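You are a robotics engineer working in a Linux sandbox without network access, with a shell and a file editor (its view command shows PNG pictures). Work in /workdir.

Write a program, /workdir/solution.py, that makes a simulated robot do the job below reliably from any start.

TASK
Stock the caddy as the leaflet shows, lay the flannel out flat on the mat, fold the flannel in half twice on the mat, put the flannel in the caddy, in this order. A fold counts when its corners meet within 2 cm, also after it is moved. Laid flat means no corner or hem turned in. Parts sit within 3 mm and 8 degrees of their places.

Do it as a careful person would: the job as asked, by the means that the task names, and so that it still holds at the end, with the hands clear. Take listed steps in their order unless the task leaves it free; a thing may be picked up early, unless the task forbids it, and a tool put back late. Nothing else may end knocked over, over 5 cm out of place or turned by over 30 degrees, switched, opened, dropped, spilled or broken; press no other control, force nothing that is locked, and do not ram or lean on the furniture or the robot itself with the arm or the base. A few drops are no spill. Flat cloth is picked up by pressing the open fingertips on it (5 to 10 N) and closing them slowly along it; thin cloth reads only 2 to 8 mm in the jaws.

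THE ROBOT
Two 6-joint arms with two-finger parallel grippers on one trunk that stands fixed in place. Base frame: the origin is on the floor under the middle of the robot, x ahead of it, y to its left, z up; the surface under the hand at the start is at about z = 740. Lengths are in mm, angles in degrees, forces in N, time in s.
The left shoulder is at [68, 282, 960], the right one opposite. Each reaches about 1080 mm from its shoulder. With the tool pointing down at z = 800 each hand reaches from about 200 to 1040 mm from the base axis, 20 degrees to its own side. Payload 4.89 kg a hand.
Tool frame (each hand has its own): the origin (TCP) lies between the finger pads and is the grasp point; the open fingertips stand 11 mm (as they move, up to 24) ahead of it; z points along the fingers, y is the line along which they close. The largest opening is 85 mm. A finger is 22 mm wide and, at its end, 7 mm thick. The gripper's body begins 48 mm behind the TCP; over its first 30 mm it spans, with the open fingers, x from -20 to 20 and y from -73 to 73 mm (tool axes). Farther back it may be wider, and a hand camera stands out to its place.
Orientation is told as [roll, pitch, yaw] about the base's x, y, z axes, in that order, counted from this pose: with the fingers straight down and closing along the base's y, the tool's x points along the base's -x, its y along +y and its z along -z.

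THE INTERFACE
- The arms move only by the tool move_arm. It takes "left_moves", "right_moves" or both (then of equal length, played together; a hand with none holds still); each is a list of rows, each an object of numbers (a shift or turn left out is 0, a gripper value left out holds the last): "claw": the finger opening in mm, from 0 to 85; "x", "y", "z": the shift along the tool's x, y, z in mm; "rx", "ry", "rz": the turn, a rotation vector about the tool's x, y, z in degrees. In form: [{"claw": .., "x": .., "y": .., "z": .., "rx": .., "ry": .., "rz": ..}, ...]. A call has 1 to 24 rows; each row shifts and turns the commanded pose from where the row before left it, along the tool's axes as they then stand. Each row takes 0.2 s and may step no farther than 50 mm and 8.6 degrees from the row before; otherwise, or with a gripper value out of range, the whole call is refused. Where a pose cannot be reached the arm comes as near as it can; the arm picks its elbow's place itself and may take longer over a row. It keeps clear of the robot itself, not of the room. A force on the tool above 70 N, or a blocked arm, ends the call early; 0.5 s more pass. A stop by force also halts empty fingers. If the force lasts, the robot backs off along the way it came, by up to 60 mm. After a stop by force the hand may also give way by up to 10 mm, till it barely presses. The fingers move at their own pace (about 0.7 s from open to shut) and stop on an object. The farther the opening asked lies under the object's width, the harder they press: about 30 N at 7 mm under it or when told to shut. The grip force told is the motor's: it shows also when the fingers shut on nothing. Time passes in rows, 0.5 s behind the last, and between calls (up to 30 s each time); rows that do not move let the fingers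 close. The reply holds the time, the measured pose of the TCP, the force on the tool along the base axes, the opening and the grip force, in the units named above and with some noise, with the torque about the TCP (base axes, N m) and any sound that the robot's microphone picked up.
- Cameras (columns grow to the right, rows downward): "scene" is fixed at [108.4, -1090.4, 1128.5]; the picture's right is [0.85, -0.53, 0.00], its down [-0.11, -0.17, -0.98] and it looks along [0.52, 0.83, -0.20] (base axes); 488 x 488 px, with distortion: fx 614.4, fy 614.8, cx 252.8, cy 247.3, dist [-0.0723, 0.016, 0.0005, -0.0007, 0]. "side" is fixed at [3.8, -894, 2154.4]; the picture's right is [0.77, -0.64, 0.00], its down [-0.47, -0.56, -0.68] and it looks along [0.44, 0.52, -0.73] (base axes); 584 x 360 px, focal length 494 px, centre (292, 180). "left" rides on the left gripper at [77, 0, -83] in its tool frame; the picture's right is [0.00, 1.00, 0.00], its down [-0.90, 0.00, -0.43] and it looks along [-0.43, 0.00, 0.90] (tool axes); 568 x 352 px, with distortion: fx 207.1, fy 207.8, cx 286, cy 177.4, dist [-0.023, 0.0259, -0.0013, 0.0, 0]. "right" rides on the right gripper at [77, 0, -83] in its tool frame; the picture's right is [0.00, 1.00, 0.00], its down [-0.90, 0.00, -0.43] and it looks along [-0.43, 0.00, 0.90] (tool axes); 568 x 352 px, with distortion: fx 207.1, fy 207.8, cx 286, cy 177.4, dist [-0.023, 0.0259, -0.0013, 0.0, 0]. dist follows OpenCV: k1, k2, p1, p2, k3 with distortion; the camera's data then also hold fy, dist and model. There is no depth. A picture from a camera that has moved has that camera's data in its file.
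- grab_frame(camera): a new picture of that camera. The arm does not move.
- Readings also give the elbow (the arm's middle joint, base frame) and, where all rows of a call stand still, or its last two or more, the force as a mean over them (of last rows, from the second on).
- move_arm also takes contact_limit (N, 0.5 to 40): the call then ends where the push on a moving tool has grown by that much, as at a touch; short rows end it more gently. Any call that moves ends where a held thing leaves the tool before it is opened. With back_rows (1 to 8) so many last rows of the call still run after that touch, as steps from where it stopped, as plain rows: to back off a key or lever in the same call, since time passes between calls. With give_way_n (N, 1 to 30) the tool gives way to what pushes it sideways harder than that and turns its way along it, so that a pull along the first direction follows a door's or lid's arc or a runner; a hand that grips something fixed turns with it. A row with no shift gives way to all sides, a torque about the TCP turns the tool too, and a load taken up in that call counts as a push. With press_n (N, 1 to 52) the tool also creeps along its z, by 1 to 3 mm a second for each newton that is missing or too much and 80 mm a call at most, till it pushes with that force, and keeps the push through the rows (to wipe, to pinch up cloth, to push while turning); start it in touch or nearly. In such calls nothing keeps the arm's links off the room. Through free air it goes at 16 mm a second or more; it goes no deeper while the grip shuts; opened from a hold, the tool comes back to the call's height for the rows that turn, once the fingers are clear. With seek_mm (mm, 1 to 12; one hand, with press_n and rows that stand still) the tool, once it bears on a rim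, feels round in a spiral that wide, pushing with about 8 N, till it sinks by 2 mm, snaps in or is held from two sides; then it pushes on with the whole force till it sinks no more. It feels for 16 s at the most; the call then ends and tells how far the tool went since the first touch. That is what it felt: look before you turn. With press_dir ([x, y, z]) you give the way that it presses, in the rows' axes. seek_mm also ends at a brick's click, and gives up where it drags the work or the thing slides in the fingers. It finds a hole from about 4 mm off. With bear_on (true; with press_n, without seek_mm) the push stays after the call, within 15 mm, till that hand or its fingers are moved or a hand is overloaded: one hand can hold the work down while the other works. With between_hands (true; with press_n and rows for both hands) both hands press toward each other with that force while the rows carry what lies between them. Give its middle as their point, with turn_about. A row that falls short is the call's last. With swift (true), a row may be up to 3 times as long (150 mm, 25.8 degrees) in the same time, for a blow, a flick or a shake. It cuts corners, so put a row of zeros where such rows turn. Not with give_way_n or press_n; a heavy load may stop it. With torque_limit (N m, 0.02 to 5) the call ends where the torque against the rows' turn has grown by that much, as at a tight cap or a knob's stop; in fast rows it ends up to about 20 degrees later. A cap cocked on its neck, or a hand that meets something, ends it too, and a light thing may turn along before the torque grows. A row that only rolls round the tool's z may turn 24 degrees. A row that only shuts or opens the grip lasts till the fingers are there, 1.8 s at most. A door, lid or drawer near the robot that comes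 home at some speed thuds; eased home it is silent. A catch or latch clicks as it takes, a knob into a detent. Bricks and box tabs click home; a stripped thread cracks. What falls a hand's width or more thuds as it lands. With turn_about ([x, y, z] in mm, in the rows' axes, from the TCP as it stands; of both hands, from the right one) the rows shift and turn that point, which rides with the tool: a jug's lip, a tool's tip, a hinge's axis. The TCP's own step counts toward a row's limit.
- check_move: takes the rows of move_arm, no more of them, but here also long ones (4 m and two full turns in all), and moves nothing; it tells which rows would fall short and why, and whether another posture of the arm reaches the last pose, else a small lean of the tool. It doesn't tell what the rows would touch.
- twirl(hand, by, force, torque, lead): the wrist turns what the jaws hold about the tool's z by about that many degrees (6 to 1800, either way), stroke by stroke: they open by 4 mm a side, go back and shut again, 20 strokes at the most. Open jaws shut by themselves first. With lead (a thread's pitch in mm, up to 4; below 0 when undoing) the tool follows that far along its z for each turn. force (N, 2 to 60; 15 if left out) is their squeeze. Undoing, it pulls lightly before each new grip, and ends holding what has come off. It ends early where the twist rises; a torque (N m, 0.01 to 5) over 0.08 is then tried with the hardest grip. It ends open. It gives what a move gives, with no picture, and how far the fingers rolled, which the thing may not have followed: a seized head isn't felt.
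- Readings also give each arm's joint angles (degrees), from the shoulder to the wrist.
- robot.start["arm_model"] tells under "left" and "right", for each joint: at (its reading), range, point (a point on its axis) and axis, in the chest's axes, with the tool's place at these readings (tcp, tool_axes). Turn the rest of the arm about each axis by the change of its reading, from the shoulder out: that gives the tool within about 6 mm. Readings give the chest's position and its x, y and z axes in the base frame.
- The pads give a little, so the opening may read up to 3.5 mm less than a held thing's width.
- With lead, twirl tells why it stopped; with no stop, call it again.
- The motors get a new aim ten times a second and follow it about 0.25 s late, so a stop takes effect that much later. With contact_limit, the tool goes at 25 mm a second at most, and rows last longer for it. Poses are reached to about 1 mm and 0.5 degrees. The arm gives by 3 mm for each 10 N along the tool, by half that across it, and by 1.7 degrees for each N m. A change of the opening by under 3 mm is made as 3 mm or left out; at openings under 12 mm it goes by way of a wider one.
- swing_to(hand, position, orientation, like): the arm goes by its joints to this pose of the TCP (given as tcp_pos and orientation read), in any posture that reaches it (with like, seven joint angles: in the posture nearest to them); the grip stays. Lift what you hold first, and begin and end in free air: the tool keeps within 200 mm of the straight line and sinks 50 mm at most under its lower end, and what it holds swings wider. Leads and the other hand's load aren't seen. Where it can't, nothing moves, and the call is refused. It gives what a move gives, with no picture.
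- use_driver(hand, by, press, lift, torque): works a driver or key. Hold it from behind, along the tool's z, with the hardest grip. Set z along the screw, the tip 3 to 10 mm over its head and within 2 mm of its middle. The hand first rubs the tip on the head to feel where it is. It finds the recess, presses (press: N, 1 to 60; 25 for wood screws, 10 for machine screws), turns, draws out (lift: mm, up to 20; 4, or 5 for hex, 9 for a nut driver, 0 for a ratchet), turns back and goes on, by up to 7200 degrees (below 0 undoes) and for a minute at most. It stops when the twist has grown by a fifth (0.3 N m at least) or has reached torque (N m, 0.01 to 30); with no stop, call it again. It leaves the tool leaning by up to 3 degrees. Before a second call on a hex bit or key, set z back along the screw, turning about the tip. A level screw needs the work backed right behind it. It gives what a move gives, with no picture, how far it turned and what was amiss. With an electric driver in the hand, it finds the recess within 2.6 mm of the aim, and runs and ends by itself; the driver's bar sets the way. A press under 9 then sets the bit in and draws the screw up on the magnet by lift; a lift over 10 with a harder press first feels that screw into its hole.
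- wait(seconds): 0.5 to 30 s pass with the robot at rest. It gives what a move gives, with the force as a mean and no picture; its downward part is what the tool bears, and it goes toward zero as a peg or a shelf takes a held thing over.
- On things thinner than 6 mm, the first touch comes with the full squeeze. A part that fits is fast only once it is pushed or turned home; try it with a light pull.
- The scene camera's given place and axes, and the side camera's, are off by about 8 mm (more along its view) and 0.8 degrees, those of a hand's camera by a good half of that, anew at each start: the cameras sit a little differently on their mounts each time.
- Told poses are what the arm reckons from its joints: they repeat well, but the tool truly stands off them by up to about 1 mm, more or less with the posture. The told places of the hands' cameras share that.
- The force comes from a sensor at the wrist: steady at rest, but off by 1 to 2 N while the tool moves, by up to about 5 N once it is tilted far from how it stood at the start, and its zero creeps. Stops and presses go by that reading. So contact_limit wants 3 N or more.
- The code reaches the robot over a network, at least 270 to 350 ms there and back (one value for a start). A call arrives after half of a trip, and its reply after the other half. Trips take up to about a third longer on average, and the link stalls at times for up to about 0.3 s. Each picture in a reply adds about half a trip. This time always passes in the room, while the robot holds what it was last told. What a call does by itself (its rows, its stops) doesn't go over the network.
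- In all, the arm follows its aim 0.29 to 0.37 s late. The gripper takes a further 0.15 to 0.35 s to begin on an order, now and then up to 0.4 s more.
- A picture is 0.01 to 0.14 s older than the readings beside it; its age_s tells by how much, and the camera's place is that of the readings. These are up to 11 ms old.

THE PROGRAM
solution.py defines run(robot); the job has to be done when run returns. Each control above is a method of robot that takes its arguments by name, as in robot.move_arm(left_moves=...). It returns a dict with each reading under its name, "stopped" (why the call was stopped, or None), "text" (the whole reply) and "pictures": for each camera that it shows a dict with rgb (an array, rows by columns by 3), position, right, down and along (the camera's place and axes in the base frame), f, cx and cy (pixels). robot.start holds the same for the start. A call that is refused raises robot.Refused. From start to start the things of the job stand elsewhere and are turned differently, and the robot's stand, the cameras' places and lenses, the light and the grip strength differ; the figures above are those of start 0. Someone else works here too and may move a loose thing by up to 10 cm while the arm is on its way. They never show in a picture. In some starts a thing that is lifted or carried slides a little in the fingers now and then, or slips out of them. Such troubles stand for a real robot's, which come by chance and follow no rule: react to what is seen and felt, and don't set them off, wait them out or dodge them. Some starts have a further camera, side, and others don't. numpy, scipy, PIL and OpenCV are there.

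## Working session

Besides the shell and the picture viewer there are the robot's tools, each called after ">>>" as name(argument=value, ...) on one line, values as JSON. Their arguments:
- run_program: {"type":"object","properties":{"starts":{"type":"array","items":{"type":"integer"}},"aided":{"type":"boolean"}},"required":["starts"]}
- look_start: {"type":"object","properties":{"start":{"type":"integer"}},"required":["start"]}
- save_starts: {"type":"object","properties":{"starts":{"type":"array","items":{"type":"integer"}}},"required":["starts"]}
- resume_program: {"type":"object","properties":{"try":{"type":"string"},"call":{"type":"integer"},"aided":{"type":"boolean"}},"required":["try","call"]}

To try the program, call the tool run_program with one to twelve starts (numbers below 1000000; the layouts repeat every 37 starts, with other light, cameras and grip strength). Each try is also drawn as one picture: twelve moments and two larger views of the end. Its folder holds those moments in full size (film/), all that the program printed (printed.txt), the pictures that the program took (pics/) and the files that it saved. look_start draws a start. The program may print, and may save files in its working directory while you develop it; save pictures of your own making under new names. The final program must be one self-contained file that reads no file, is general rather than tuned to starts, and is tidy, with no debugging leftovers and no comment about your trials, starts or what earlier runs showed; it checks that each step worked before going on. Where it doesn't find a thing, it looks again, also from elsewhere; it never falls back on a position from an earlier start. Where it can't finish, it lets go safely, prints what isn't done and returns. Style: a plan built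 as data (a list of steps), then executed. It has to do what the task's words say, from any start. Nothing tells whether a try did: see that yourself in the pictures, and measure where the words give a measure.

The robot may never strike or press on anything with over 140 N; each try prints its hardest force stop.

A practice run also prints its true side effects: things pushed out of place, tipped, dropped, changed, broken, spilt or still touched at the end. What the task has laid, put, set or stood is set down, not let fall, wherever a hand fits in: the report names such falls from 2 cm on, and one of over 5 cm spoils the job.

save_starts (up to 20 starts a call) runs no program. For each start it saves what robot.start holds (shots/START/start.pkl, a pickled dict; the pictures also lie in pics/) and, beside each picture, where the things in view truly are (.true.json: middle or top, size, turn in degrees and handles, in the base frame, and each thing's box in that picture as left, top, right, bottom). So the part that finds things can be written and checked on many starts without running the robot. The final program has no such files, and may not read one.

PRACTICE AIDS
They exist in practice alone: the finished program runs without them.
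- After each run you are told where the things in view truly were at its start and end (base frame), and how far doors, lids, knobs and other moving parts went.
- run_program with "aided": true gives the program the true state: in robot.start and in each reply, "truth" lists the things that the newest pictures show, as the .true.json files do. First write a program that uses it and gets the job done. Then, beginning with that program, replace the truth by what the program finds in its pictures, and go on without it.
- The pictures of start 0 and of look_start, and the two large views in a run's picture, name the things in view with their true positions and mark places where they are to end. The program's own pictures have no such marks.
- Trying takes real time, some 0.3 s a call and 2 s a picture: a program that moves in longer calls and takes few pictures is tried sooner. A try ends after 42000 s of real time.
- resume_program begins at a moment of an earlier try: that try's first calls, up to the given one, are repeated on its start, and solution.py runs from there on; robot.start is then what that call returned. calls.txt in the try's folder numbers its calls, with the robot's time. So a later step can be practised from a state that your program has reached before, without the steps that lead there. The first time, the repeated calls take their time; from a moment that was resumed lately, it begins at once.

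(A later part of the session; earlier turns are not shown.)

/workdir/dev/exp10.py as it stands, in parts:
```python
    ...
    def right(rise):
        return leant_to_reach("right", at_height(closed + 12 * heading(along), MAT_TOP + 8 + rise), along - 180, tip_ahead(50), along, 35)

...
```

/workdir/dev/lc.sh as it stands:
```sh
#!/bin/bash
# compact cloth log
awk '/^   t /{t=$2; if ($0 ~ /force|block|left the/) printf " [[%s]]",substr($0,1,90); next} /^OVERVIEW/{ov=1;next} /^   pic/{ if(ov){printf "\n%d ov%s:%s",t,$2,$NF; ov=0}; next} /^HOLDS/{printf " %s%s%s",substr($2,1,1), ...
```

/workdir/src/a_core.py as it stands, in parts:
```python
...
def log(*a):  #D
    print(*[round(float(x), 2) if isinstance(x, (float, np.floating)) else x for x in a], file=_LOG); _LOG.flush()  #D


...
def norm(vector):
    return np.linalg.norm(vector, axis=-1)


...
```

>>> run_program(starts=[0,1,3,5,6,8,9,13,14,15,18,24], aided=true)

```text
start 0: the program ran to its end; ended at 448 s after 202 calls; force stops 0; side effects: none; picture: runs/043_start0/film.png
truly, at the start (base frame, mm): red compound stick middle [948.0, -148.0, 771.0], turned -65.0 degrees; green compound stick middle [664.0, -268.0, 771.0], turned -72.0 degrees; white compound stick middle [961.0, -320.0, 771.0], turned -30.0 degrees; felt drum middle [656.0, -342.0, 754.0], turned 177.0 degrees; felt drum middle [773.0, -389.0, 754.0], turned -153.0 degrees; polish pot middle [752.0, -249.0, 764.0], turned 49.0 degrees; flannel middle [728.0, 316.0, 763.0], its own corners [[791.0, 393.0, 751.0], [718.0, 330.0, 743.0], [642.0, 215.0, 743.0], [773.0, 291.0, 744.0]], 18% lying open; mat top [783.0, 305.0, 742.0], turned -90.0 degrees; caddy top [731.0, -40.0, 746.0], turned -90.0 degrees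; polishing caddy middle [763.0, -40.0, 764.0], turned -90.0 degrees
truly, at the end (base frame, mm): red compound stick middle [948.0, -148.0, 771.0], turned -65.0 degrees; green compound stick middle [664.0, -268.0, 771.0], turned -72.0 degrees; white compound stick middle [961.0, -320.0, 771.0], turned -30.0 degrees; felt drum middle [656.0, -342.0, 754.0], turned 177.0 degrees; felt drum middle [773.0, -389.0, 754.0], turned -153.0 degrees; polish pot middle [752.0, -249.0, 764.0], turned 49.0 degrees; flannel middle [733.0, -40.0, 753.0], its own corners [[808.0, -117.0, 747.0], [785.0, -102.0, 755.0], [816.0, -100.0, 753.0], [815.0, -112.0, 753.0]], 26% lying open; mat top [783.0, 305.0, 742.0], turned -90.0 degrees; caddy top [731.0, -40.0, 746.0], turned -90.0 degrees; polishing caddy middle [763.0, -40.0, 764.0], turned -90.0 degrees; caddy leaflet middle [1114.0, -112.0, 873.0], turned -93.0 degrees

start 1: the program ran to its end; ended at 419 s after 189 calls; force stops 0; side effects: none; picture: runs/043_start1/film.png
truly, at the start (base frame, mm): red compound stick middle [997.0, -211.0, 771.0], turned 40.0 degrees; green compound stick middle [843.0, -218.0, 771.0], turned 55.0 degrees; white compound stick middle [751.0, -326.0, 771.0], turned 105.0 degrees; felt drum middle [999.0, -302.0, 754.0], turned 20.0 degrees; felt drum middle [736.0, -191.0, 754.0], turned 3.0 degrees; polish pot middle [859.0, -400.0, 764.0], turned 156.0 degrees; flannel middle [847.0, 331.0, 765.0], its own corners [[851.0, 435.0, 763.0], [825.0, 343.0, 743.0], [818.0, 210.0, 743.0], [904.0, 341.0, 743.0]], 18% lying open; mat top [833.0, 305.0, 742.0], turned -90.0 degrees; caddy top [781.0, -40.0, 746.0], turned -90.0 degrees
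truly, at the end (base frame, mm): red compound stick middle [997.0, -211.0, 771.0], turned 40.0 degrees; green compound stick middle [843.0, -218.0, 771.0], turned 55.0 degrees; white compound stick middle [751.0, -326.0, 771.0], turned 105.0 degrees; felt drum middle [999.0, -302.0, 754.0], turned 20.0 degrees; felt drum middle [736.0, -191.0, 754.0], turned 3.0 degrees; polish pot middle [859.0, -400.0, 764.0], turned 156.0 degrees; flannel middle [770.0, -37.0, 757.0], its own corners [[822.0, -102.0, 747.0], [833.0, -109.0, 759.0], [826.0, -98.0, 757.0], [849.0, -94.0, 747.0]], 22% lying open; mat top [833.0, 305.0, 742.0], turned -90.0 degrees; caddy top [781.0, -40.0, 746.0], turned -90.0 degrees; polishing caddy middle [813.0, -40.0, 764.0], turned -90.0 degrees; caddy leaflet middle [1171.0, -107.0, 873.0], turned -98.0 degrees

start 3: the program ran to its end; ended at 503 s after 221 calls; force stops 0; side effects: none; picture: runs/043_start3/film.png
truly, at the start (base frame, mm): red compound stick middle [770.0, -435.0, 771.0], turned 160.0 degrees; green compound stick middle [851.0, -343.0, 771.0], turned 53.0 degrees; white compound stick middle [952.0, -244.0, 771.0], turned 60.0 degrees; felt drum middle [963.0, -360.0, 754.0], turned 2.0 degrees; felt drum middle [755.0, -335.0, 754.0], turned 123.0 degrees; polish pot middle [648.0, -392.0, 764.0], turned 54.0 degrees; flannel middle [764.0, 173.0, 764.0], its own corners [[806.0, 266.0, 753.0], [748.0, 191.0, 743.0], [727.0, 62.0, 743.0], [804.0, 160.0, 743.0]], 18% lying open; mat top [783.0, 205.0, 742.0], turned -90.0 degrees; caddy top [731.0, -140.0, 746.0], turned -90.0 degrees; polishing caddy middle [763.0, -140.0, 764.0], turned -90.0 degrees
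truly, at the end (base frame, mm): red compound stick middle [770.0, -435.0, 771.0], turned 160.0 degrees; green compound stick middle [851.0, -343.0, 771.0], turned 53.0 degrees; white compound stick middle [952.0, -244.0, 771.0], turned 60.0 degrees; felt drum middle [963.0, -360.0, 754.0], turned 2.0 degrees; felt drum middle [755.0, -335.0, 754.0], turned 123.0 degrees; polish pot middle [648.0, -392.0, 764.0], turned 54.0 degrees; flannel middle [736.0, -144.0, 752.0], its own corners [[786.0, -234.0, 761.0], [813.0, -222.0, 765.0], [815.0, -215.0, 760.0], [791.0, -202.0, 747.0]], 27% lying open; mat top [783.0, 205.0, 742.0], turned -90.0 degrees; caddy top [731.0, -140.0, 746.0], turned -90.0 degrees; polishing caddy middle [763.0, -140.0, 764.0], turned -90.0 degrees; caddy leaflet middle [1125.0, -123.0, 873.0], turned -83.0 degrees

start 5: the program ran to its end; ended at 558 s after 244 calls; force stops 0; side effects: none; picture: runs/043_start5/film.png
truly, at the start (base frame, mm): red compound stick middle [929.0, -338.0, 771.0], turned -156.0 degrees; green compound stick middle [868.0, -216.0, 771.0], turned -56.0 degrees; white compound stick middle [985.0, -230.0, 771.0], turned -13.0 degrees; felt drum middle [805.0, -299.0, 754.0], turned -82.0 degrees; felt drum middle [948.0, -98.0, 754.0], turned -110.0 degrees; polish pot middle [752.0, -233.0, 764.0], turned -27.0 degrees; flannel middle [751.0, 295.0, 764.0], its own corners [[819.0, 372.0, 752.0], [745.0, 318.0, 743.0], [708.0, 209.0, 743.0], [783.0, 252.0, 743.0]], 16% lying open; caddy top [731.0, -40.0, 746.0], turned -90.0 degrees; polishing caddy middle [763.0, -40.0, 764.0], turned -90.0 degrees
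truly, at the end (base frame, mm): red compound stick middle [929.0, -338.0, 771.0], turned -156.0 degrees; green compound stick middle [868.0, -216.0, 771.0], turned -56.0 degrees; white compound stick middle [985.0, -230.0, 771.0], turned -13.0 degrees; felt drum middle [805.0, -299.0, 754.0], turned -82.0 degrees; felt drum middle [948.0, -98.0, 754.0], turned -110.0 degrees; polish pot middle [752.0, -233.0, 764.0], turned -27.0 degrees; flannel middle [752.0, 281.0, 747.0], its own corners [[611.0, 132.0, 743.0], [624.0, 445.0, 744.0], [844.0, 397.0, 775.0], [849.0, 132.0, 759.0]], 70% lying open; mat top [783.0, 305.0, 742.0], turned -90.0 degrees; caddy top [731.0, -40.0, 746.0], turned -90.0 degrees; polishing caddy middle [763.0, -40.0, 764.0], turned -90.0 degrees

start 6: the program ran to its end; ended at 601 s after 277 calls; force stops 0; side effects: none; picture: runs/043_start6/film.png
truly, at the start (base frame, mm): red compound stick middle [867.0, -217.0, 771.0], turned -71.0 degrees; green compound stick middle [675.0, -168.0, 771.0], turned -54.0 degrees; white compound stick middle [928.0, -167.0, 771.0], turned 116.0 degrees; felt drum middle [931.0, -240.0, 754.0], turned 169.0 degrees; felt drum middle [990.0, -59.0, 754.0], turned 0.0 degrees; polish pot middle [747.0, -213.0, 764.0], turned 51.0 degrees; flannel middle [797.0, 307.0, 764.0], its own corners [[807.0, 415.0, 753.0], [780.0, 316.0, 743.0], [777.0, 184.0, 743.0], [844.0, 325.0, 744.0]], 18% lying open; mat top [783.0, 355.0, 742.0], turned -90.0 degrees; caddy top [731.0, 10.0, 746.0], turned -90.0 degrees
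truly, at the end (base frame, mm): red compound stick middle [867.0, -217.0, 771.0], turned -71.0 degrees; green compound stick middle [675.0, -168.0, 771.0], turned -54.0 degrees; white compound stick middle [928.0, -167.0, 771.0], turned 116.0 degrees; felt drum middle [931.0, -240.0, 754.0], turned 169.0 degrees; felt drum middle [990.0, -59.0, 754.0], turned 0.0 degrees; polish pot middle [747.0, -213.0, 764.0], turned 51.0 degrees; flannel middle [727.0, 11.0, 763.0], its own corners [[775.0, -52.0, 747.0], [802.0, -29.0, 747.0], [791.0, -59.0, 751.0], [786.0, -9.0, 747.0]], 20% lying open; mat top [783.0, 355.0, 742.0], turned -90.0 degrees; caddy top [731.0, 10.0, 746.0], turned -90.0 degrees; polishing caddy middle [763.0, 10.0, 764.0], turned -90.0 degrees; caddy leaflet middle [1135.0, 40.0, 873.0], turned -93.0 degrees

start 8: the program ran to its end; ended at 374 s after 163 calls; force stops 0; side effects: none; picture: runs/043_start8/film.png
truly, at the start (base frame, mm): red compound stick middle [827.0, -92.0, 771.0], turned -80.0 degrees; green compound stick middle [737.0, -181.0, 771.0], turned -111.0 degrees; white compound stick middle [885.0, -123.0, 771.0], turned 94.0 degrees; felt drum middle [794.0, -160.0, 754.0], turned 139.0 degrees; felt drum middle [881.0, -254.0, 754.0], turned 50.0 degrees; polish pot middle [786.0, -233.0, 764.0], turned -90.0 degrees; flannel middle [879.0, 391.0, 764.0], its own corners [[884.0, 495.0, 754.0], [864.0, 398.0, 743.0], [881.0, 261.0, 743.0], [936.0, 411.0, 743.0]], 18% lying open; mat top [833.0, 405.0, 742.0], turned -90.0 degrees; caddy top [781.0, 60.0, 746.0], turned -90.0 degrees; polishing caddy middle [813.0, 60.0, 764.0], turned -90.0 degrees
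truly, at the end (base frame, mm): red compound stick middle [827.0, -92.0, 771.0], turned -80.0 degrees; green compound stick middle [737.0, -181.0, 771.0], turned -111.0 degrees; white compound stick middle [885.0, -123.0, 771.0], turned 94.0 degrees; felt drum middle [794.0, -160.0, 754.0], turned 139.0 degrees; felt drum middle [881.0, -254.0, 754.0], turned 50.0 degrees; polish pot middle [786.0, -233.0, 764.0], turned -90.0 degrees; flannel middle [777.0, 56.0, 750.0], its own corners [[829.0, -34.0, 752.0], [856.0, -18.0, 747.0], [862.0, -18.0, 753.0], [847.0, -19.0, 752.0]], 29% lying open; mat top [833.0, 405.0, 742.0], turned -90.0 degrees; caddy top [781.0, 60.0, 746.0], turned -90.0 degrees; polishing caddy middle [813.0, 60.0, 764.0], turned -90.0 degrees; caddy leaflet middle [1186.0, 94.0, 873.0], turned -87.0 degrees

start 9: the program ran to its end; ended at 451 s after 186 calls; force stops 0; side effects: none; picture: runs/043_start9/film.png
truly, at the start (base frame, mm): red compound stick middle [921.0, -438.0, 771.0], turned -146.0 degrees; green compound stick middle [688.0, -306.0, 771.0], turned 128.0 degrees; white compound stick middle [955.0, -204.0, 771.0], turned 38.0 degrees; felt drum middle [917.0, -354.0, 754.0], turned 142.0 degrees; felt drum middle [679.0, -389.0, 754.0], turned 121.0 degrees; polish pot middle [836.0, -314.0, 764.0], turned 171.0 degrees; flannel middle [820.0, 276.0, 765.0], its own corners [[840.0, 364.0, 758.0], [801.0, 284.0, 743.0], [810.0, 167.0, 743.0], [872.0, 275.0, 750.0]], 16% lying open; mat top [783.0, 205.0, 742.0], turned -90.0 degrees; caddy top [731.0, -140.0, 746.0], turned -90.0 degrees
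truly, at the end (base frame, mm): red compound stick middle [921.0, -438.0, 771.0], turned -146.0 degrees; green compound stick middle [688.0, -306.0, 771.0], turned 128.0 degrees; white compound stick middle [955.0, -204.0, 771.0], turned 38.0 degrees; felt drum middle [917.0, -354.0, 754.0], turned 142.0 degrees; felt drum middle [679.0, -389.0, 754.0], turned 121.0 degrees; polish pot middle [836.0, -314.0, 764.0], turned 171.0 degrees; flannel middle [687.0, 90.0, 760.0], its own corners [[717.0, 37.0, 744.0], [736.0, 58.0, 749.0], [737.0, 62.0, 753.0], [693.0, 62.0, 743.0]], 15% lying open; mat top [783.0, 205.0, 742.0], turned -90.0 degrees; caddy top [731.0, -140.0, 746.0], turned -90.0 degrees; polishing caddy middle [763.0, -140.0, 764.0], turned -90.0 degrees

start 13: the program ran to its end; ended at 516 s after 239 calls; force stops 0; side effects: none; picture: runs/043_start13/film.png
truly, at the start (base frame, mm): red compound stick middle [728.0, -344.0, 771.0], turned 120.0 degrees; green compound stick middle [821.0, -240.0, 771.0], turned -169.0 degrees; white compound stick middle [813.0, -306.0, 771.0], turned -45.0 degrees; felt drum middle [750.0, -292.0, 754.0], turned -152.0 degrees; felt drum middle [724.0, -241.0, 754.0], turned 147.0 degrees; polish pot middle [895.0, -310.0, 764.0], turned 167.0 degrees; flannel middle [843.0, 294.0, 766.0], its own corners [[904.0, 370.0, 755.0], [834.0, 307.0, 743.0], [782.0, 199.0, 743.0], [887.0, 265.0, 743.0]], 17% lying open; mat top [833.0, 255.0, 742.0], turned -90.0 degrees; caddy top [781.0, -90.0, 746.0], turned -90.0 degrees; polishing caddy middle [813.0, -90.0, 764.0], turned -90.0 degrees
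truly, at the end (base frame, mm): red compound stick middle [728.0, -344.0, 771.0], turned 120.0 degrees; green compound stick middle [821.0, -240.0, 771.0], turned -169.0 degrees; white compound stick middle [813.0, -306.0, 771.0], turned -45.0 degrees; felt drum middle [750.0, -292.0, 754.0], turned -152.0 degrees; felt drum middle [724.0, -241.0, 754.0], turned 147.0 degrees; polish pot middle [895.0, -310.0, 764.0], turned 167.0 degrees; flannel middle [787.0, -89.0, 752.0], its own corners [[865.0, -158.0, 760.0], [841.0, -131.0, 751.0], [850.0, -164.0, 770.0], [867.0, -160.0, 763.0]], 25% lying open; mat top [833.0, 255.0, 742.0], turned -90.0 degrees; caddy top [781.0, -90.0, 746.0], turned -90.0 degrees; polishing caddy middle [813.0, -90.0, 764.0], turned -90.0 degrees; caddy leaflet middle [1151.0, -27.0, 873.0], turned -91.0 degrees

start 14: the program ran to its end; ended at 431 s after 157 calls; force stops 0; side effects: none; picture: runs/043_start14/film.png
truly, at the start (base frame, mm): red compound stick middle [765.0, -190.0, 771.0], turned 119.0 degrees; green compound stick middle [936.0, -215.0, 771.0], turned 173.0 degrees; white compound stick middle [850.0, -142.0, 771.0], turned -179.0 degrees; felt drum middle [709.0, -111.0, 754.0], turned -52.0 degrees; felt drum middle [964.0, 49.0, 754.0], turned -66.0 degrees; polish pot middle [636.0, -166.0, 764.0], turned -57.0 degrees; flannel middle [760.0, 459.0, 763.0], its own corners [[814.0, 535.0, 763.0], [750.0, 480.0, 743.0], [666.0, 360.0, 743.0], [806.0, 437.0, 743.0]], 19% lying open; mat top [783.0, 405.0, 742.0], turned -90.0 degrees; caddy top [731.0, 60.0, 746.0], turned -90.0 degrees; polishing caddy middle [763.0, 60.0, 764.0], turned -90.0 degrees
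truly, at the end (base frame, mm): red compound stick middle [765.0, -190.0, 771.0], turned 119.0 degrees; green compound stick middle [936.0, -215.0, 771.0], turned 173.0 degrees; white compound stick middle [850.0, -142.0, 771.0], turned -179.0 degrees; felt drum middle [709.0, -111.0, 754.0], turned -52.0 degrees; felt drum middle [964.0, 49.0, 754.0], turned -66.0 degrees; polish pot middle [636.0, -166.0, 764.0], turned -57.0 degrees; flannel middle [745.0, 316.0, 760.0], its own corners [[826.0, 353.0, 748.0], [677.0, 280.0, 743.0], [645.0, 271.0, 743.0], [713.0, 390.0, 754.0]], 20% lying open; mat top [783.0, 405.0, 742.0], turned -90.0 degrees; caddy top [731.0, 60.0, 746.0], turned -90.0 degrees; polishing caddy middle [763.0, 60.0, 764.0], turned -90.0 degrees

start 15: the program ran to its end; ended at 387 s after 169 calls; force stops 0; side effects: none; picture: runs/043_start15/film.png
truly, at the start (base frame, mm): red compound stick middle [814.0, -165.0, 771.0], turned 153.0 degrees; green compound stick middle [1021.0, -131.0, 771.0], turned -4.0 degrees; white compound stick middle [1009.0, -59.0, 771.0], turned 36.0 degrees; felt drum middle [827.0, -92.0, 754.0], turned -61.0 degrees; felt drum middle [858.0, -247.0, 754.0], turned 47.0 degrees; polish pot middle [734.0, -122.0, 764.0], turned 22.0 degrees; flannel middle [831.0, 416.0, 765.0], its own corners [[840.0, 521.0, 755.0], [807.0, 426.0, 743.0], [813.0, 313.0, 743.0], [891.0, 420.0, 746.0]], 17% lying open; mat top [833.0, 405.0, 742.0], turned -90.0 degrees; caddy top [781.0, 60.0, 746.0], turned -90.0 degrees; polishing caddy middle [813.0, 60.0, 764.0], turned -90.0 degrees
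truly, at the end (base frame, mm): red compound stick middle [814.0, -165.0, 771.0], turned 153.0 degrees; green compound stick middle [1021.0, -131.0, 771.0], turned -4.0 degrees; white compound stick middle [1009.0, -59.0, 771.0], turned 36.0 degrees; felt drum middle [827.0, -92.0, 754.0], turned -61.0 degrees; felt drum middle [858.0, -247.0, 754.0], turned 47.0 degrees; polish pot middle [734.0, -122.0, 764.0], turned 22.0 degrees; flannel middle [781.0, 61.0, 760.0], its own corners [[861.0, 17.0, 747.0], [826.0, 29.0, 757.0], [842.0, -15.0, 747.0], [865.0, -3.0, 747.0]], 23% lying open; mat top [833.0, 405.0, 742.0], turned -90.0 degrees; caddy top [781.0, 60.0, 746.0], turned -90.0 degrees; polishing caddy middle [813.0, 60.0, 764.0], turned -90.0 degrees; caddy leaflet middle [1170.0, 32.0, 873.0], turned -86.0 degrees

start 18: the program ran to its end; ended at 614 s after 273 calls; force stops 0; side effects: none; picture: runs/043_start18/film.png
truly, at the start (base frame, mm): red compound stick middle [763.0, -241.0, 771.0], turned -103.0 degrees; green compound stick middle [708.0, -303.0, 771.0], turned 13.0 degrees; white compound stick middle [628.0, -296.0, 771.0], turned -71.0 degrees; felt drum middle [993.0, -384.0, 754.0], turned 86.0 degrees; felt drum middle [848.0, -303.0, 754.0], turned -101.0 degrees; polish pot middle [972.0, -188.0, 764.0], turned 96.0 degrees; flannel middle [813.0, 308.0, 763.0], its own corners [[884.0, 381.0, 751.0], [803.0, 327.0, 743.0], [726.0, 231.0, 743.0], [853.0, 276.0, 743.0]], 18% lying open; mat top [783.0, 255.0, 742.0], turned -90.0 degrees; caddy top [731.0, -90.0, 746.0], turned -90.0 degrees; polishing caddy middle [763.0, -90.0, 764.0], turned -90.0 degrees
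truly, at the end (base frame, mm): red compound stick middle [763.0, -241.0, 771.0], turned -103.0 degrees; green compound stick middle [708.0, -303.0, 771.0], turned 13.0 degrees; white compound stick middle [628.0, -296.0, 771.0], turned -71.0 degrees; felt drum middle [993.0, -384.0, 754.0], turned 86.0 degrees; felt drum middle [848.0, -303.0, 754.0], turned -101.0 degrees; polish pot middle [972.0, -188.0, 764.0], turned 96.0 degrees; flannel middle [766.0, 211.0, 748.0], its own corners [[598.0, 336.0, 743.0], [814.0, 349.0, 787.0], [824.0, 76.0, 753.0], [658.0, 44.0, 741.0]], 72% lying open; mat top [783.0, 255.0, 742.0], turned -90.0 degrees; caddy top [731.0, -90.0, 746.0], turned -90.0 degrees; polishing caddy middle [763.0, -90.0, 764.0], turned -90.0 degrees

start 24: the program ran to its end; ended at 519 s after 220 calls; force stops 0; side effects: none; picture: runs/043_start24/film.png
truly, at the start (base frame, mm): red compound stick middle [857.0, -243.0, 771.0], turned 178.0 degrees; green compound stick middle [985.0, -216.0, 771.0], turned -163.0 degrees; white compound stick middle [995.0, -71.0, 771.0], turned 4.0 degrees; felt drum middle [766.0, -332.0, 754.0], turned -168.0 degrees; felt drum middle [796.0, -154.0, 754.0], turned -103.0 degrees; polish pot middle [683.0, -181.0, 764.0], turned 125.0 degrees; flannel middle [881.0, 305.0, 766.0], its own corners [[908.0, 401.0, 755.0], [866.0, 321.0, 743.0], [844.0, 182.0, 743.0], [934.0, 304.0, 743.0]], 18% lying open; mat top [833.0, 355.0, 742.0], turned -90.0 degrees; caddy top [781.0, 10.0, 746.0], turned -90.0 degrees; polishing caddy middle [813.0, 10.0, 764.0], turned -90.0 degrees
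truly, at the end (base frame, mm): red compound stick middle [857.0, -243.0, 771.0], turned 178.0 degrees; green compound stick middle [985.0, -216.0, 771.0], turned -163.0 degrees; white compound stick middle [995.0, -71.0, 771.0], turned 4.0 degrees; felt drum middle [766.0, -332.0, 754.0], turned -168.0 degrees; felt drum middle [796.0, -154.0, 754.0], turned -103.0 degrees; polish pot middle [683.0, -181.0, 764.0], turned 125.0 degrees; flannel middle [761.0, 242.0, 762.0], its own corners [[677.0, 228.0, 743.0], [816.0, 291.0, 757.0], [757.0, 328.0, 743.0], [769.0, 213.0, 745.0]], 23% lying open; mat top [833.0, 355.0, 742.0], turned -90.0 degrees; caddy top [781.0, 10.0, 746.0], turned -90.0 degrees; polishing caddy middle [813.0, 10.0, 764.0], turned -90.0 degrees
```

```bash
cd /workdir; for s in 0 1 3 5 6 8 9 13 14 15 18 24; do echo -n "== $s"; dev/lc.sh 043_start$s 190 | sed 's/\[\[[-0-9., ]*\], \[[^s]*\]\]//'; done 2>&1 | cut -c1-200 | grep -v "^$"
```

```text
== 0
4 ov0:0.18 hem188/0.19 l0.0 l4.0 tail356 l2.5 tail418 r2.2 triangle429
121 ov7:0.47
132 ov8:0.57 l2.2 span256 edge257
167 ov10:0.62 hem306/0.63 r2.5 l2.5 edge303
221 ov13:0.69 hem305/0.72 f2.2/2.2 fling9
291 ov21:1.0 FLAT? 1.03 [317.8 312.4 314.7 315.6] 3.34 [0.2 2.8 1.7 3.3] f1.4/2.2
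365 ov32:0.51 FOLDED [308.8 158.6 318.4 157.9]  f2.5/2.5
407 ov40:0.26 FOLDED [167.3 158.5 155.3 161.2]  s4.0/6.5 STOWED
== 1
5 ov0:0.18 hem204/0.18 l3.1 tail282 l1.9 tail384 l2.5 tail388 r2.8 triangle399
139 ov8:0.45
150 ov9:0.49 l2.5 span276 edge286
189 ov11:0.69 hem304/0.71 f1.9/1.6 fling11
260 ov19:0.99 FLAT? 1.03 [315.8 312.2 317.8 316.5] 6.49 [2.2 6.5 3. 3.4] f1.9/1.6
337 ov30:0.51 FOLDED [309. 159.4 317.3 156.4]  f2.5/2.5
379 ov38:0.27 FOLDED [168.7 164.4 159.7 163. ]  s5.3/50.5 STOWED
== 3
4 ov0:0.18 hem182/0.19 l3.2 tail333 l3.6 tail418 r2.4 triangle426
108 ov6:0.47
119 ov7:0.58 l2.4 span271 LOST MISHAP spread:1643 < draw_over_edge:1582 < follow:1407 < carry:1297
155 ov9:0.24 hem142/0.24 l3.2 tail405 r2.8 triangle423
228 ov13:0.49
239 ov14:0.58 l0.4 l2.4 span271 edge275
289 ov17:0.62 hem307/0.65 f2.0/1.6 fling9
348 ov24:0.99 FLAT? 1.03 [314.5 307.7 315. 318.6] 4.62 [1.3 3.9 2.2 4.4] f2.0/1.6
421 ov37:0.51 FOLDED [319. 160.3 318.8 155.6]  f2.4/2.8
464 ov45:0.28 FOLDED [172. 171.6 164.5 164.1]  s4.0/4.4 STOWED
== 5
5 ov0:0.16 hem156/0.17 l3.0 tail301 l2.2 tail389 r2.2 triangle414
106 ov6:0.41
117 ov7:0.48 l3.0 span264 edge282
159 ov9:0.67 hem306/0.69 f1.9/10.7 f1.9/1.9 fling14
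255 ov20:0.99 FLAT? 1.02 [308. 314.1 319.5 315.4] 7.86 [6. 7.9 1.1 5.7] f1.9/2.2 MISHAP run:1776 < fold_once:1677 < lower_hem:1663 < squared:860 < refound:853 < offsets:848
363 ov32:0.24 hem194/0.24 l4.1 tail286 l2.2 tail374 l3.0 tail408 r1.5 triangle427
509 ov40:0.45
520 ov41:0.49 l3.3 span255 edge259
556 ov43:0.7 MISHAP run:1776 < spread:1630
== 6
6 ov0:0.18 hem206/0.19 l3.7 tail324 l2.8 tail420 r3.9 triangle424
119 ov6:0.48
130 ov7:0.5 l2.1 span240 edge265
176 ov9:0.69 hem297/0.71 f2.1/3.2 fling9
237 ov16:0.99 FLAT? 1.03 [313.8 311.5 317.5 316.2] 14.8 [14.8 2.2 3.9 2. ] iron
248 ov17:0.97 FLAT? 1.01 [308.8 313. 315.9 312.7] 18.2 [18.2 3.8 4.4 3.3] hem296/1.01 f2.3/2.1 fling10
344 ov27:0.99 FLAT? 1.02 [320.6 314.9 304.4 315.8] 12.81 [12.8 4.5 3.5 2.8] iron
354 ov28:0.99 FLAT? 1.02 [320.7 314.8 304.7 315.8] 14.3 [14.3 4.2 3.8 2.8] hem306/1.02 f3.7/1.6 fling10
426 ov36:0.99 FLAT? 1.03 [321.1 314. 308.7 317.4] 12.62 [12.6 3.7 4.9 0.8] f2.8/2.1
515 ov50:0.49 FOLDED [316.8 157.9 311.2 159.2]  f2.3/2.8
558 ov58:0.28 FOLDED [171.8 175.4 162.6 163. ]  s5.3/49.7 STOWED
== 8
6 ov0:0.18 hem212/0.2 l2.8 tail427 r2.8 triangle424
79 ov4:0.5
90 ov5:0.58 l1.6 span278 edge282
127 ov7:0.68 hem309/0.71 f1.6/1.6 fling10
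202 ov15:0.98 FLAT? 1.04 [319.6 311.1 316.9 319.4] 4.12 [2.7 0.9 4.1 1. ] f1.6/1.6
281 ov26:0.5 FOLDED [312.4 162. 318.2 158.8]  f2.3/2.3
323 ov34:0.27 FOLDED [165.6 172.6 159.7 163. ]  s4.8/4.8 STOWED
== 9
7 ov0:0.16 hem176/0.18 l1.9 tail347 l2.9 tail329 l2.9 tail326 l2.9 tail423 r4.0 triangle427
189 ov10:0.44
200 ov11:0.52 l2.4 span268 edge272
239 ov13:0.71 hem304/0.74 f1.9/1.6 fling10
297 ov20:1.0 FLAT? 1.03 [314.9 311.1 316.2 315.1] 6.98 [0.6 1.2 7. 4. ] f1.9/1.9
360 ov30:0.5 FOLDED [314.2 159.9 312.4 156.2]  f2.4/2.9
404 ov38:0.27 FOLDED [162.1 167. 167.6 162.9]  s6.0/4.0 [[ t 433.7 w 15 n 11 stopped in row 4 (left hand): the held thing left the 
449 ov43:0.15 MISHAP run:1776 < spread:1630
== 13
4 ov0:0.17 hem163/0.18 l2.8 tail427 l2.3 tail400 r2.8 triangle428
111 ov6:0.48
123 ov7:0.56 l2.1 span265 edge275
160 ov9:0.62 hem309/0.64 f1.6/1.6 fling7
222 ov16:0.95 FLAT? 1.0 [299.5 306.8 325.4 317.3] 14.74 [ 1.2 7.8 14.7 3.3] hem314/1.0 f1.6/1.6 fling3
284 ov23:0.98 FLAT? 1.02 [317.8 309.9 315.7 317. ] 15.1 [ 2. 4.7 15.1 1.9] iron
295 ov24:0.95 FLAT? 0.98 [316.9 296.1 300.5 322. ] 14.91 [ 5.1 3.2 14.9 4.5] hem314/0.98 f1.6/1.6 fling7
368 ov32:0.98 FLAT? 1.02 [316. 312.1 316. 315.8] 17.12 [ 1.8 3.2 17.1 1. ] f2.1/2.1
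433 ov42:0.51 FOLDED [316.2 160.2 315.9 156.7]  f3.9/2.8
477 ov50:0.26 FOLDED [157.5 161.8 156.8 159.9]  s4.4/50.4 STOWED
== 14
6 ov0:0.19 hem180/0.2 l1.5 [[ t 25.2 w 23 n 23 stopped in row 10 (left hand): the held thing left the tool; the comm]] SHORT stopped in row 10 (left hand): the held thing left the tool; the 
40 ov2:0.25 hem220/0.25 l3.3 tail290 l3.0 tail365 l1.9 tail391 r3.7 triangle416
186 ov10:0.48
197 ov11:0.48 l3.0 span238 edge249
238 ov13:0.62 hem277/0.65 r3.3 [[ t 266.3 w 10 n 1 stopped in row 1 (left hand): the held thing left the tool; the comma]] l0.0 [[ t 279.6 w 10 n 1 stopped in row 1 (left hand): the held thi
319 ov18:0.57 hem244/0.6 r3.3 l2.2 edge239
375 ov21:0.62 hem266/0.66 r3.3 l1.9 [[ t 413.1 w 9 n 3 stopped in row 3 (left hand): the held thing left the tool; the comman]] SHORT stopped in row 3 (left hand): the held thing left the to
429 ov24:0.2 MISHAP run:1776 < spread:1630
== 15
5 ov0:0.17 hem185/0.19 l2.8 tail332 l2.8 tail418 r3.2 triangle423
115 ov6:0.46
126 ov7:0.49 l1.6 span263 edge267
162 ov9:0.66 hem310/0.69 f1.6/1.6 fling9
224 ov16:0.99 FLAT? 1.03 [318. 314.2 314.9 315.3] 12.02 [ 1.3 4.7 12. 1.4] iron
235 ov17:1.0 FLAT? 1.04 [312. 319.4 319.4 315.8] 4.81 [1.2 1.7 4.8 1. ] f2.0/1.6
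301 ov27:0.51 FOLDED [313.7 159.8 323. 158.4]  f2.4/2.8
344 ov35:0.26 FOLDED [168.4 164.2 160.5 160.8]  s4.4/49.6 STOWED
== 18
4 ov0:0.18 hem167/0.2 l3.6 tail345 l5.2 tail391 r2.8 triangle415
109 ov6:0.39
120 ov7:0.44 l2.8 span271 edge282
159 ov9:0.63 hem308/0.66 [[ t 188.7 w 13 n 1 stopped in row 1 (left hand): the held thing left the tool; the comma]] SHORT stopped in row 1 (left hand): the held thing left the tool; the com
205 ov12:0.65 hem304/0.68 f2.0/1.5 fling15
252 ov18:1.0 FLAT? 1.03 [318.6 310. 314.9 315.5] 3.63 [3.6 3.4 0.7 0.9] f2.0/1.5
313 ov28:0.5 FOLDED [317.4 159. 314.9 158.9]  f2.8/10.8 f2.4/2.4
381 ov39:0.27 FOLDED [158.2 169.4 166.9 165.4]  s4.1 [[ t 403.2 w 17 n 11 stopped in row 4 (right hand): the held thing left the t
419 ov44:0.14 hem154/0.14 l6.9 tail139 l3.6 tail290 l2.8 tail387 r2.4 triangle399
558 ov52:0.48
568 ov53:0.48 l2.4 span232 edge264
612 ov55:0.72 MISHAP run:1776 < spread:1630
== 24
5 ov0:0.18 hem203/0.2 l4.5 tail371 l1.9 tail421 r3.2 triangle426
123 ov6:0.45
136 ov7:0.53 l2.6 span268 edge279
179 ov9:0.64 hem308/0.67 f1.6/1.6 fling8
242 ov16:0.99 FLAT? 1.03 [316.1 311.1 319.7 315.2] 17.56 [ 3.4 3. 17.6 1.5] iron
254 ov17:1.0 FLAT? 1.04 [315.4 313.4 317.5 316.6] 16.12 [ 4.3 2.8 16.1 1. ] hem313/1.04 f2.6/2.6 fling14
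357 ov27:0.93 FLAT? 0.97 [279.1 316. 309.7 317.5] 9.58 [4.6 5.6 4.4 3.7] hem324/0.97 f3.2/3.2 fling10
437 ov35:0.9 FLAT? 0.94 [275.8 315.3 292. 316.1] 5.84 [0.9 5.1 5.8 5.2] f3.2/3.2 MISHAP run:1776 < fold_once:1677 < lower_hem:1663 < squared:860 < refound:853 < offsets:848
517 ov44:0.23 MISHAP run:1776 < spread:1630
```

```bash
cd /workdir; cat > dev/t62.py <<'E'
# corner table over the fold stages
import re,sys,glob,numpy as np
for f in sorted(glob.glob(f'/workdir/runs/{sys.argv[1]}_*/log.txt'),key=lambda f:int(f.split('start')[1][:-8])):
    L=open(f).read().split('\n'); cal=[l for l in L if l.startswith('calibration')][-1]; mat=np.array(eval(cal[cal.index('['):]))[12:14]-[188,198]
    def corners(l): return np.array(eval(l[l.index('[['):l.index(']]')+2]),float)-[*mat,742]
    def show(tag): 
        d=c[order]; print(f"  {tag:8s} p{pic:3s}",' '.join('%4d,%4d,%3d|'%tuple(x) for x in d),' n',(d[0]-d[2])[:2].astype(int),'f',(d[1]-d[3])[:2].astype(int),'max %d'%np.linalg.norm(d[:,None]-d,axis=-1).max() if tag[:3] in('F2','STO','hol') else '',extra)
    out=False; n=0; extra=''
    for i,l in enumerate(L):
        if l.startswith('VARIANT'): var=l[8:].replace("'","")
        if l.startswith('   pic') and '[[' in l:
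            c=corners(l); pic=l.split()[1]
            if L[i-1].startswith('STOWED'): show('STOWED')
        if l.startswith('FLAT?'): flat=c; n=0; order=None
        if l.startswith('LOWER'):
            if order is None:
                # near left (top), near right(top), far left, far right -> after fold 1: near pair = left corners or right
                idx=[((flat-flat.mean(0))[:,:2]@v).argmax() for v in ([-1,-1],[-1,1],[1,-1],[1,1])]; order=idx
                if not out: print(f[14:-8],var); out=True
            extra=l[6:60]; show('lower'); extra=''
        if l.startswith('HOLDS faces'): bite=l[12:]
        if l.startswith('FOLDED') and order is not None: n+=1; extra=l[7:l.index(']')+1]+' grip '+bite; show('F%d'%n); extra=''
        if l.startswith('HOLDS stow'): print('  ',l)
E
python dev/t62.py 043
```

```text
043_start0 {flings: 3, short1: 0, way1: 22, short2: 5, way2: 22, sided: 1, tilt: -8, bite: 30, toe: 30}
  lower    p29   -40, 110, 80|  269, 113, 77|  -49,  64,  9|  264,  45,  2|  n [ 9 46] f [ 5 68]  [-50.5  57. ] [266.5  46. ] [np.float64(9.2), np.float
  F1       p32   -48,  56, -1|  262,  49, 10|  -49,  59, -5|  264,  44,  2|  n [ 1 -3] f [-2  5]  [308.8 158.6 318.4 157.9] grip 1.4 2.2 [16.5 19.5]
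  lower    p37    44,  56,171|  150,  48,  9|   43,  59,173|  152,  43,  2|  n [ 1 -3] f [-2  5]  [153.7  42.8] [163.  201.1]
  F2       p40   159,  41,  8|  152,  48,  6|  151,  43, 10|  152,  43,  1|  n [ 8 -2] f [0 5] max 10 [167.3 158.5 155.3 161.2] grip 2.5 2.5 [21.7 24.7]
   HOLDS stow 4.0 6.5
  STOWED   p47   220,-205, 11|  219,-217, 11|  189,-207, 13|  212,-222,  5|  n [31  2] f [7 5] max 31 
043_start1 {flings: 3, short1: -5, way1: 22, short2: 5, way2: 15, sided: 1, tilt: -8, bite: 30, toe: 0}
  lower    p27   -43, 112, 77|  269, 110, 78|  -47,  56, -4|  267,  41,  8|  n [ 4 56] f [ 2 69]  [-48.5  53. ] [266.5  44. ] [np.float64(3.0), np.float
  F1       p30   -47,  58, -9|  263,  41,  5|  -45,  53, -9|  268,  42,  5|  n [-2  5] f [-5 -1]  [309.  159.4 317.3 156.4] grip 1.9 1.6 [18.5 19.5]
  lower    p35    44,  59,177|  148,  38,  4|   43,  55,173|  153,  37,  4|  n [1 4] f [-5  1]  [151.4  35.8] [157. 195.]
  F2       p38   160,  35,  9|  148,  37,  3|  148,  33, 12|  153,  37,  2|  n [12  2] f [-5  0] max 13 [168.7 164.4 159.7 163. ] grip 2.5 2.5 [22.2 24.2]
   HOLDS stow 5.3 50.5
  STOWED   p44   182,-203, 15|  205,-199,  5|  189,-214, 17|  178,-207,  5|  n [-7 11] f [27  8] max 28 
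043_start3 {flings: 3, short1: 0, way1: 15, short2: 0, way2: 22, sided: 0, tilt: -8, bite: 30, toe: 25}
  lower    p31   -42, 112, 76|  273, 107, 81|  -40,  56, -4|  273,  55,  4|  n [-2 56] f [ 0 52]  [-40.5  54. ] [276.5  55. ] [np.float64(4.0), np.float
  lower    p34   -48, 111, 76|  266, 109, 81|  -44,  54, -4|  269,  53,  4|  n [-4 57] f [-3 56]  [-47.5  52. ] [272.5  54. ] [np.float64(4.0), np.float
  F1       p37   -43,  54,  1|  267,  51, 15|  -43,  54, -6|  269,  53,  5|  n [0 0] f [-2 -2]  [319.  160.3 318.8 155.6] grip 2.0 1.6 [20.5 15.5]
  lower    p42    45,  56,168|  154,  47, 10|   44,  52,165|  157,  51,  4|  n [1 4] f [-3 -4]  [157.3  41.3] [163.  201.5]
  F2       p45   168,  41, 12|  155,  48,  4|  159,  37, 16|  158,  50,  2|  n [9 4] f [-3 -2] max 19 [172.  171.6 164.5 164.1] grip 2.4 2.8 [21.9 20.9]
   HOLDS stow 4.0 4.4
  STOWED   p52   217,-229, 23|  219,-222, 18|  190,-241, 19|  195,-209,  5|  n [27 12] f [ 24 -13] max 35 
043_start6 {flings: 3, short1: 3, way1: 22, short2: 5, way2: 22, sided: 1, tilt: 0, bite: 30, toe: 0}
  lower    p44   -29, 117, 64|  265, 115, 69|  -16,  52,  1|  292,  76,  1|  n [-13  65] f [-27  39]  [-20.  57.] [293.  75.] [np.float64(3.6), np.float64(3
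  lower    p47   -51, 115, 67|  244, 115, 70|  -40,  59, -1|  269,  77,  3|  n [-11  56] f [-25  38]  [-49.9  63. ] [270.6  76. ] [np.float64(5.0), np.float
  F1       p50   -34,  74, 10|  258,  59, 19|  -40,  59, -3|  269,  77,  1|  n [ 6 15] f [-11 -18]  [316.8 157.9 311.2 159.2] grip 2.8 2.1 [19.  19.5]
  lower    p55    44,  78,164|  138,  50, 14|   42,  62,169|  151,  69,  1|  n [ 2 16] f [-13 -19]  [151.1  55.5] [153.  213.4]
  F2       p58   163,  77,  1|  141,  48,  7|  155,  68, 19|  151,  69,  1|  n [8 9] f [-10 -21] max 36 [171.8 175.4 162.6 163. ] grip 2.3 2.8 [27.8 20.8]
   HOLDS stow 5.3 49.7
  STOWED   p64   207,-184,  5|  180,-207,  5|  196,-214,  9|  191,-164,  5|  n [11 30] f [-11 -43] max 50 
043_start8 {flings: 3, short1: 0, way1: 22, short2: 5, way2: 15, sided: 1, tilt: 0, bite: 30, toe: 30}
  lower    p23   -43, 110, 77|  269, 109, 75|  -51,  50, -3|  264,  38,  1|  n [ 8 60] f [ 5 71]  [-52.5  49. ] [267.5  41. ] [np.float64(4.1), np.float
  F1       p26   -49,  53, -4|  263,  43,  6|  -51,  50, -6|  264,  38,  1|  n [2 3] f [-1  5]  [312.4 162.  318.2 158.8] grip 1.6 1.6 [19.5 17.5]
  lower    p31    44,  55,176|  147,  37,  7|   43,  49,175|  147,  32,  1|  n [1 6] f [0 5]  [148.4  30.4] [156.  192.2]
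  F2       p34   152,  29,  5|  147,  37,  3|  144,  23,  7|  147,  32,  1|  n [8 6] f [0 5] max 14 [165.6 172.6 159.7 163. ] grip 2.3 2.3 [26.2 28.2]
   HOLDS stow 4.8 4.8
  STOWED   p41   202,-225, 10|  217,-224, 11|  184,-240, 10|  211,-224,  5|  n [18 15] f [6 0] max 36 
043_start9 {flings: 3, short1: -5, way1: 22, short2: 0, way2: 15, sided: 1, tilt: -8, bite: 25, toe: 25}
  lower    p27   -40, 110, 80|  269, 108, 79|  -48,  63,  5|  263,  55,  1|  n [ 8 47] f [ 6 53]  [-52.5  61. ] [267.5  56. ] [np.float64(4.2), np.float
  F1       p30   -48,  57,  3|  262,  46, 10|  -48,  60, -1|  263,  55,  1|  n [ 0 -3] f [-1 -9]  [314.2 159.9 312.4 156.2] grip 1.9 1.9 [19.5 17.5]
  lower    p35    45,  57,176|  143,  43,  5|   44,  59,175|  148,  51,  1|  n [ 1 -2] f [-5 -8]  [149.2  35.8] [153.  195.7]
  F2       p38   164,  36,  1|  144,  44,  1|  158,  36,  4|  148,  51,  1|  n [6 0] f [-4 -7] max 21 [162.1 167.  167.6 162.9] grip 2.4 2.9 [22.8 22.8]
   HOLDS stow 6.0 4.0
043_start13 {flings: 3, short1: 0, way1: 15, short2: 10, way2: 22, sided: 0, tilt: -8, bite: 30, toe: 0}
  lower    p39   -39, 109, 84|  271, 109, 80|  -46,  65, -3|  263,  58,  1|  n [ 7 44] f [ 8 51]  [-49.5  64. ] [270.5  55. ] [np.float64(3.0), np.float
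  F1       p42   -46,  60,  0|  266,  54, 18|  -46,  65, -4|  263,  58,  1|  n [ 0 -5] f [ 3 -4]  [316.2 160.2 315.9 156.7] grip 2.1 2.1 [20.5 17.5]
  lower    p47    45,  61,170|  152,  55, 13|   44,  64,167|  153,  59,  1|  n [ 1 -3] f [-1 -4]  [152.6  52.3] [162.  212.2]
  F2       p50   153,  50, 11|  152,  54, 10|  145,  52, 16|  153,  58,  1|  n [ 8 -2] f [-1 -4] max 18 [157.5 161.8 156.8 159.9] grip 3.9 2.8 [19. 21.]
   HOLDS stow 4.4 50.4
  STOWED   p56   222,-216, 21|  220,-214, 18|  205,-220, 28|  196,-187,  9|  n [17  4] f [ 24 -27] max 40 
043_start15 {flings: 3, short1: 0, way1: 22, short2: 0, way2: 22, sided: 1, tilt: -8, bite: 25, toe: 0}
  lower    p24   -42, 111, 75|  270, 109, 75|  -40,  57, 10|  261,  57, 18|  n [-2 54] f [ 9 52]  [-46.5  53. ] [274.6  49. ] [np.float64(8.9), np.float
  F1       p27   -45,  57,  1|  268,  51, 22|  -43,  55,  1|  262,  56, 17|  n [-2  2] f [ 6 -5]  [313.7 159.8 323.  158.4] grip 2.0 1.6 [22.5 14.5]
  lower    p32    47,  56,171|  156,  48, 22|   46,  52,166|  151,  53, 17|  n [1 4] f [ 5 -5]  [160.4  44.2] [166.  203.9]
  F2       p35   174,  43,  6|  160,  46,  5|  164,  40,  8|  158,  44,  4|  n [10  3] f [2 2] max 16 [168.4 164.2 160.5 160.8] grip 2.4 2.8 [20.7 21.7]
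   HOLDS stow 4.4 49.6
  STOWED   p41   220,-208,  5|  216,-188,  5|  197,-220,  5|  181,-176, 15|  n [23 12] f [ 35 -12] max 51 
043_start18 {flings: 3, short1: -5, way1: 22, short2: 5, way2: 22, sided: 1, tilt: -8, bite: 34, toe: 25}
  lower    p25   -41, 111, 76|  273, 112, 76|  -43,  53, -4|  271,  56,  8|  n [ 2 58] f [ 2 56]  [-45.5  52. ] [274.  54.] [np.float64(4.0), np.float64
  F1       p28   -42,  52,  1|  272,  50,  4|  -42,  53, -8|  271,  56,  6|  n [ 0 -1] f [ 1 -6]  [317.4 159.  314.9 158.9] grip 2.0 1.5 [20.5 18.5]
  lower    p36    45,  54,175|  144,  47,  4|   44,  53,167|  148,  52,  6|  n [1 1] f [-4 -5]  [148.3  41.2] [152.  200.2]
  F2       p39   153,  38,  1|  144,  46,  3|  145,  37,  7|  148,  52,  4|  n [8 1] f [-4 -6] max 15 [158.2 169.4 166.9 165.4] grip 2.4 2.4 [27. 26.]
   HOLDS stow 4.1 0.0
```

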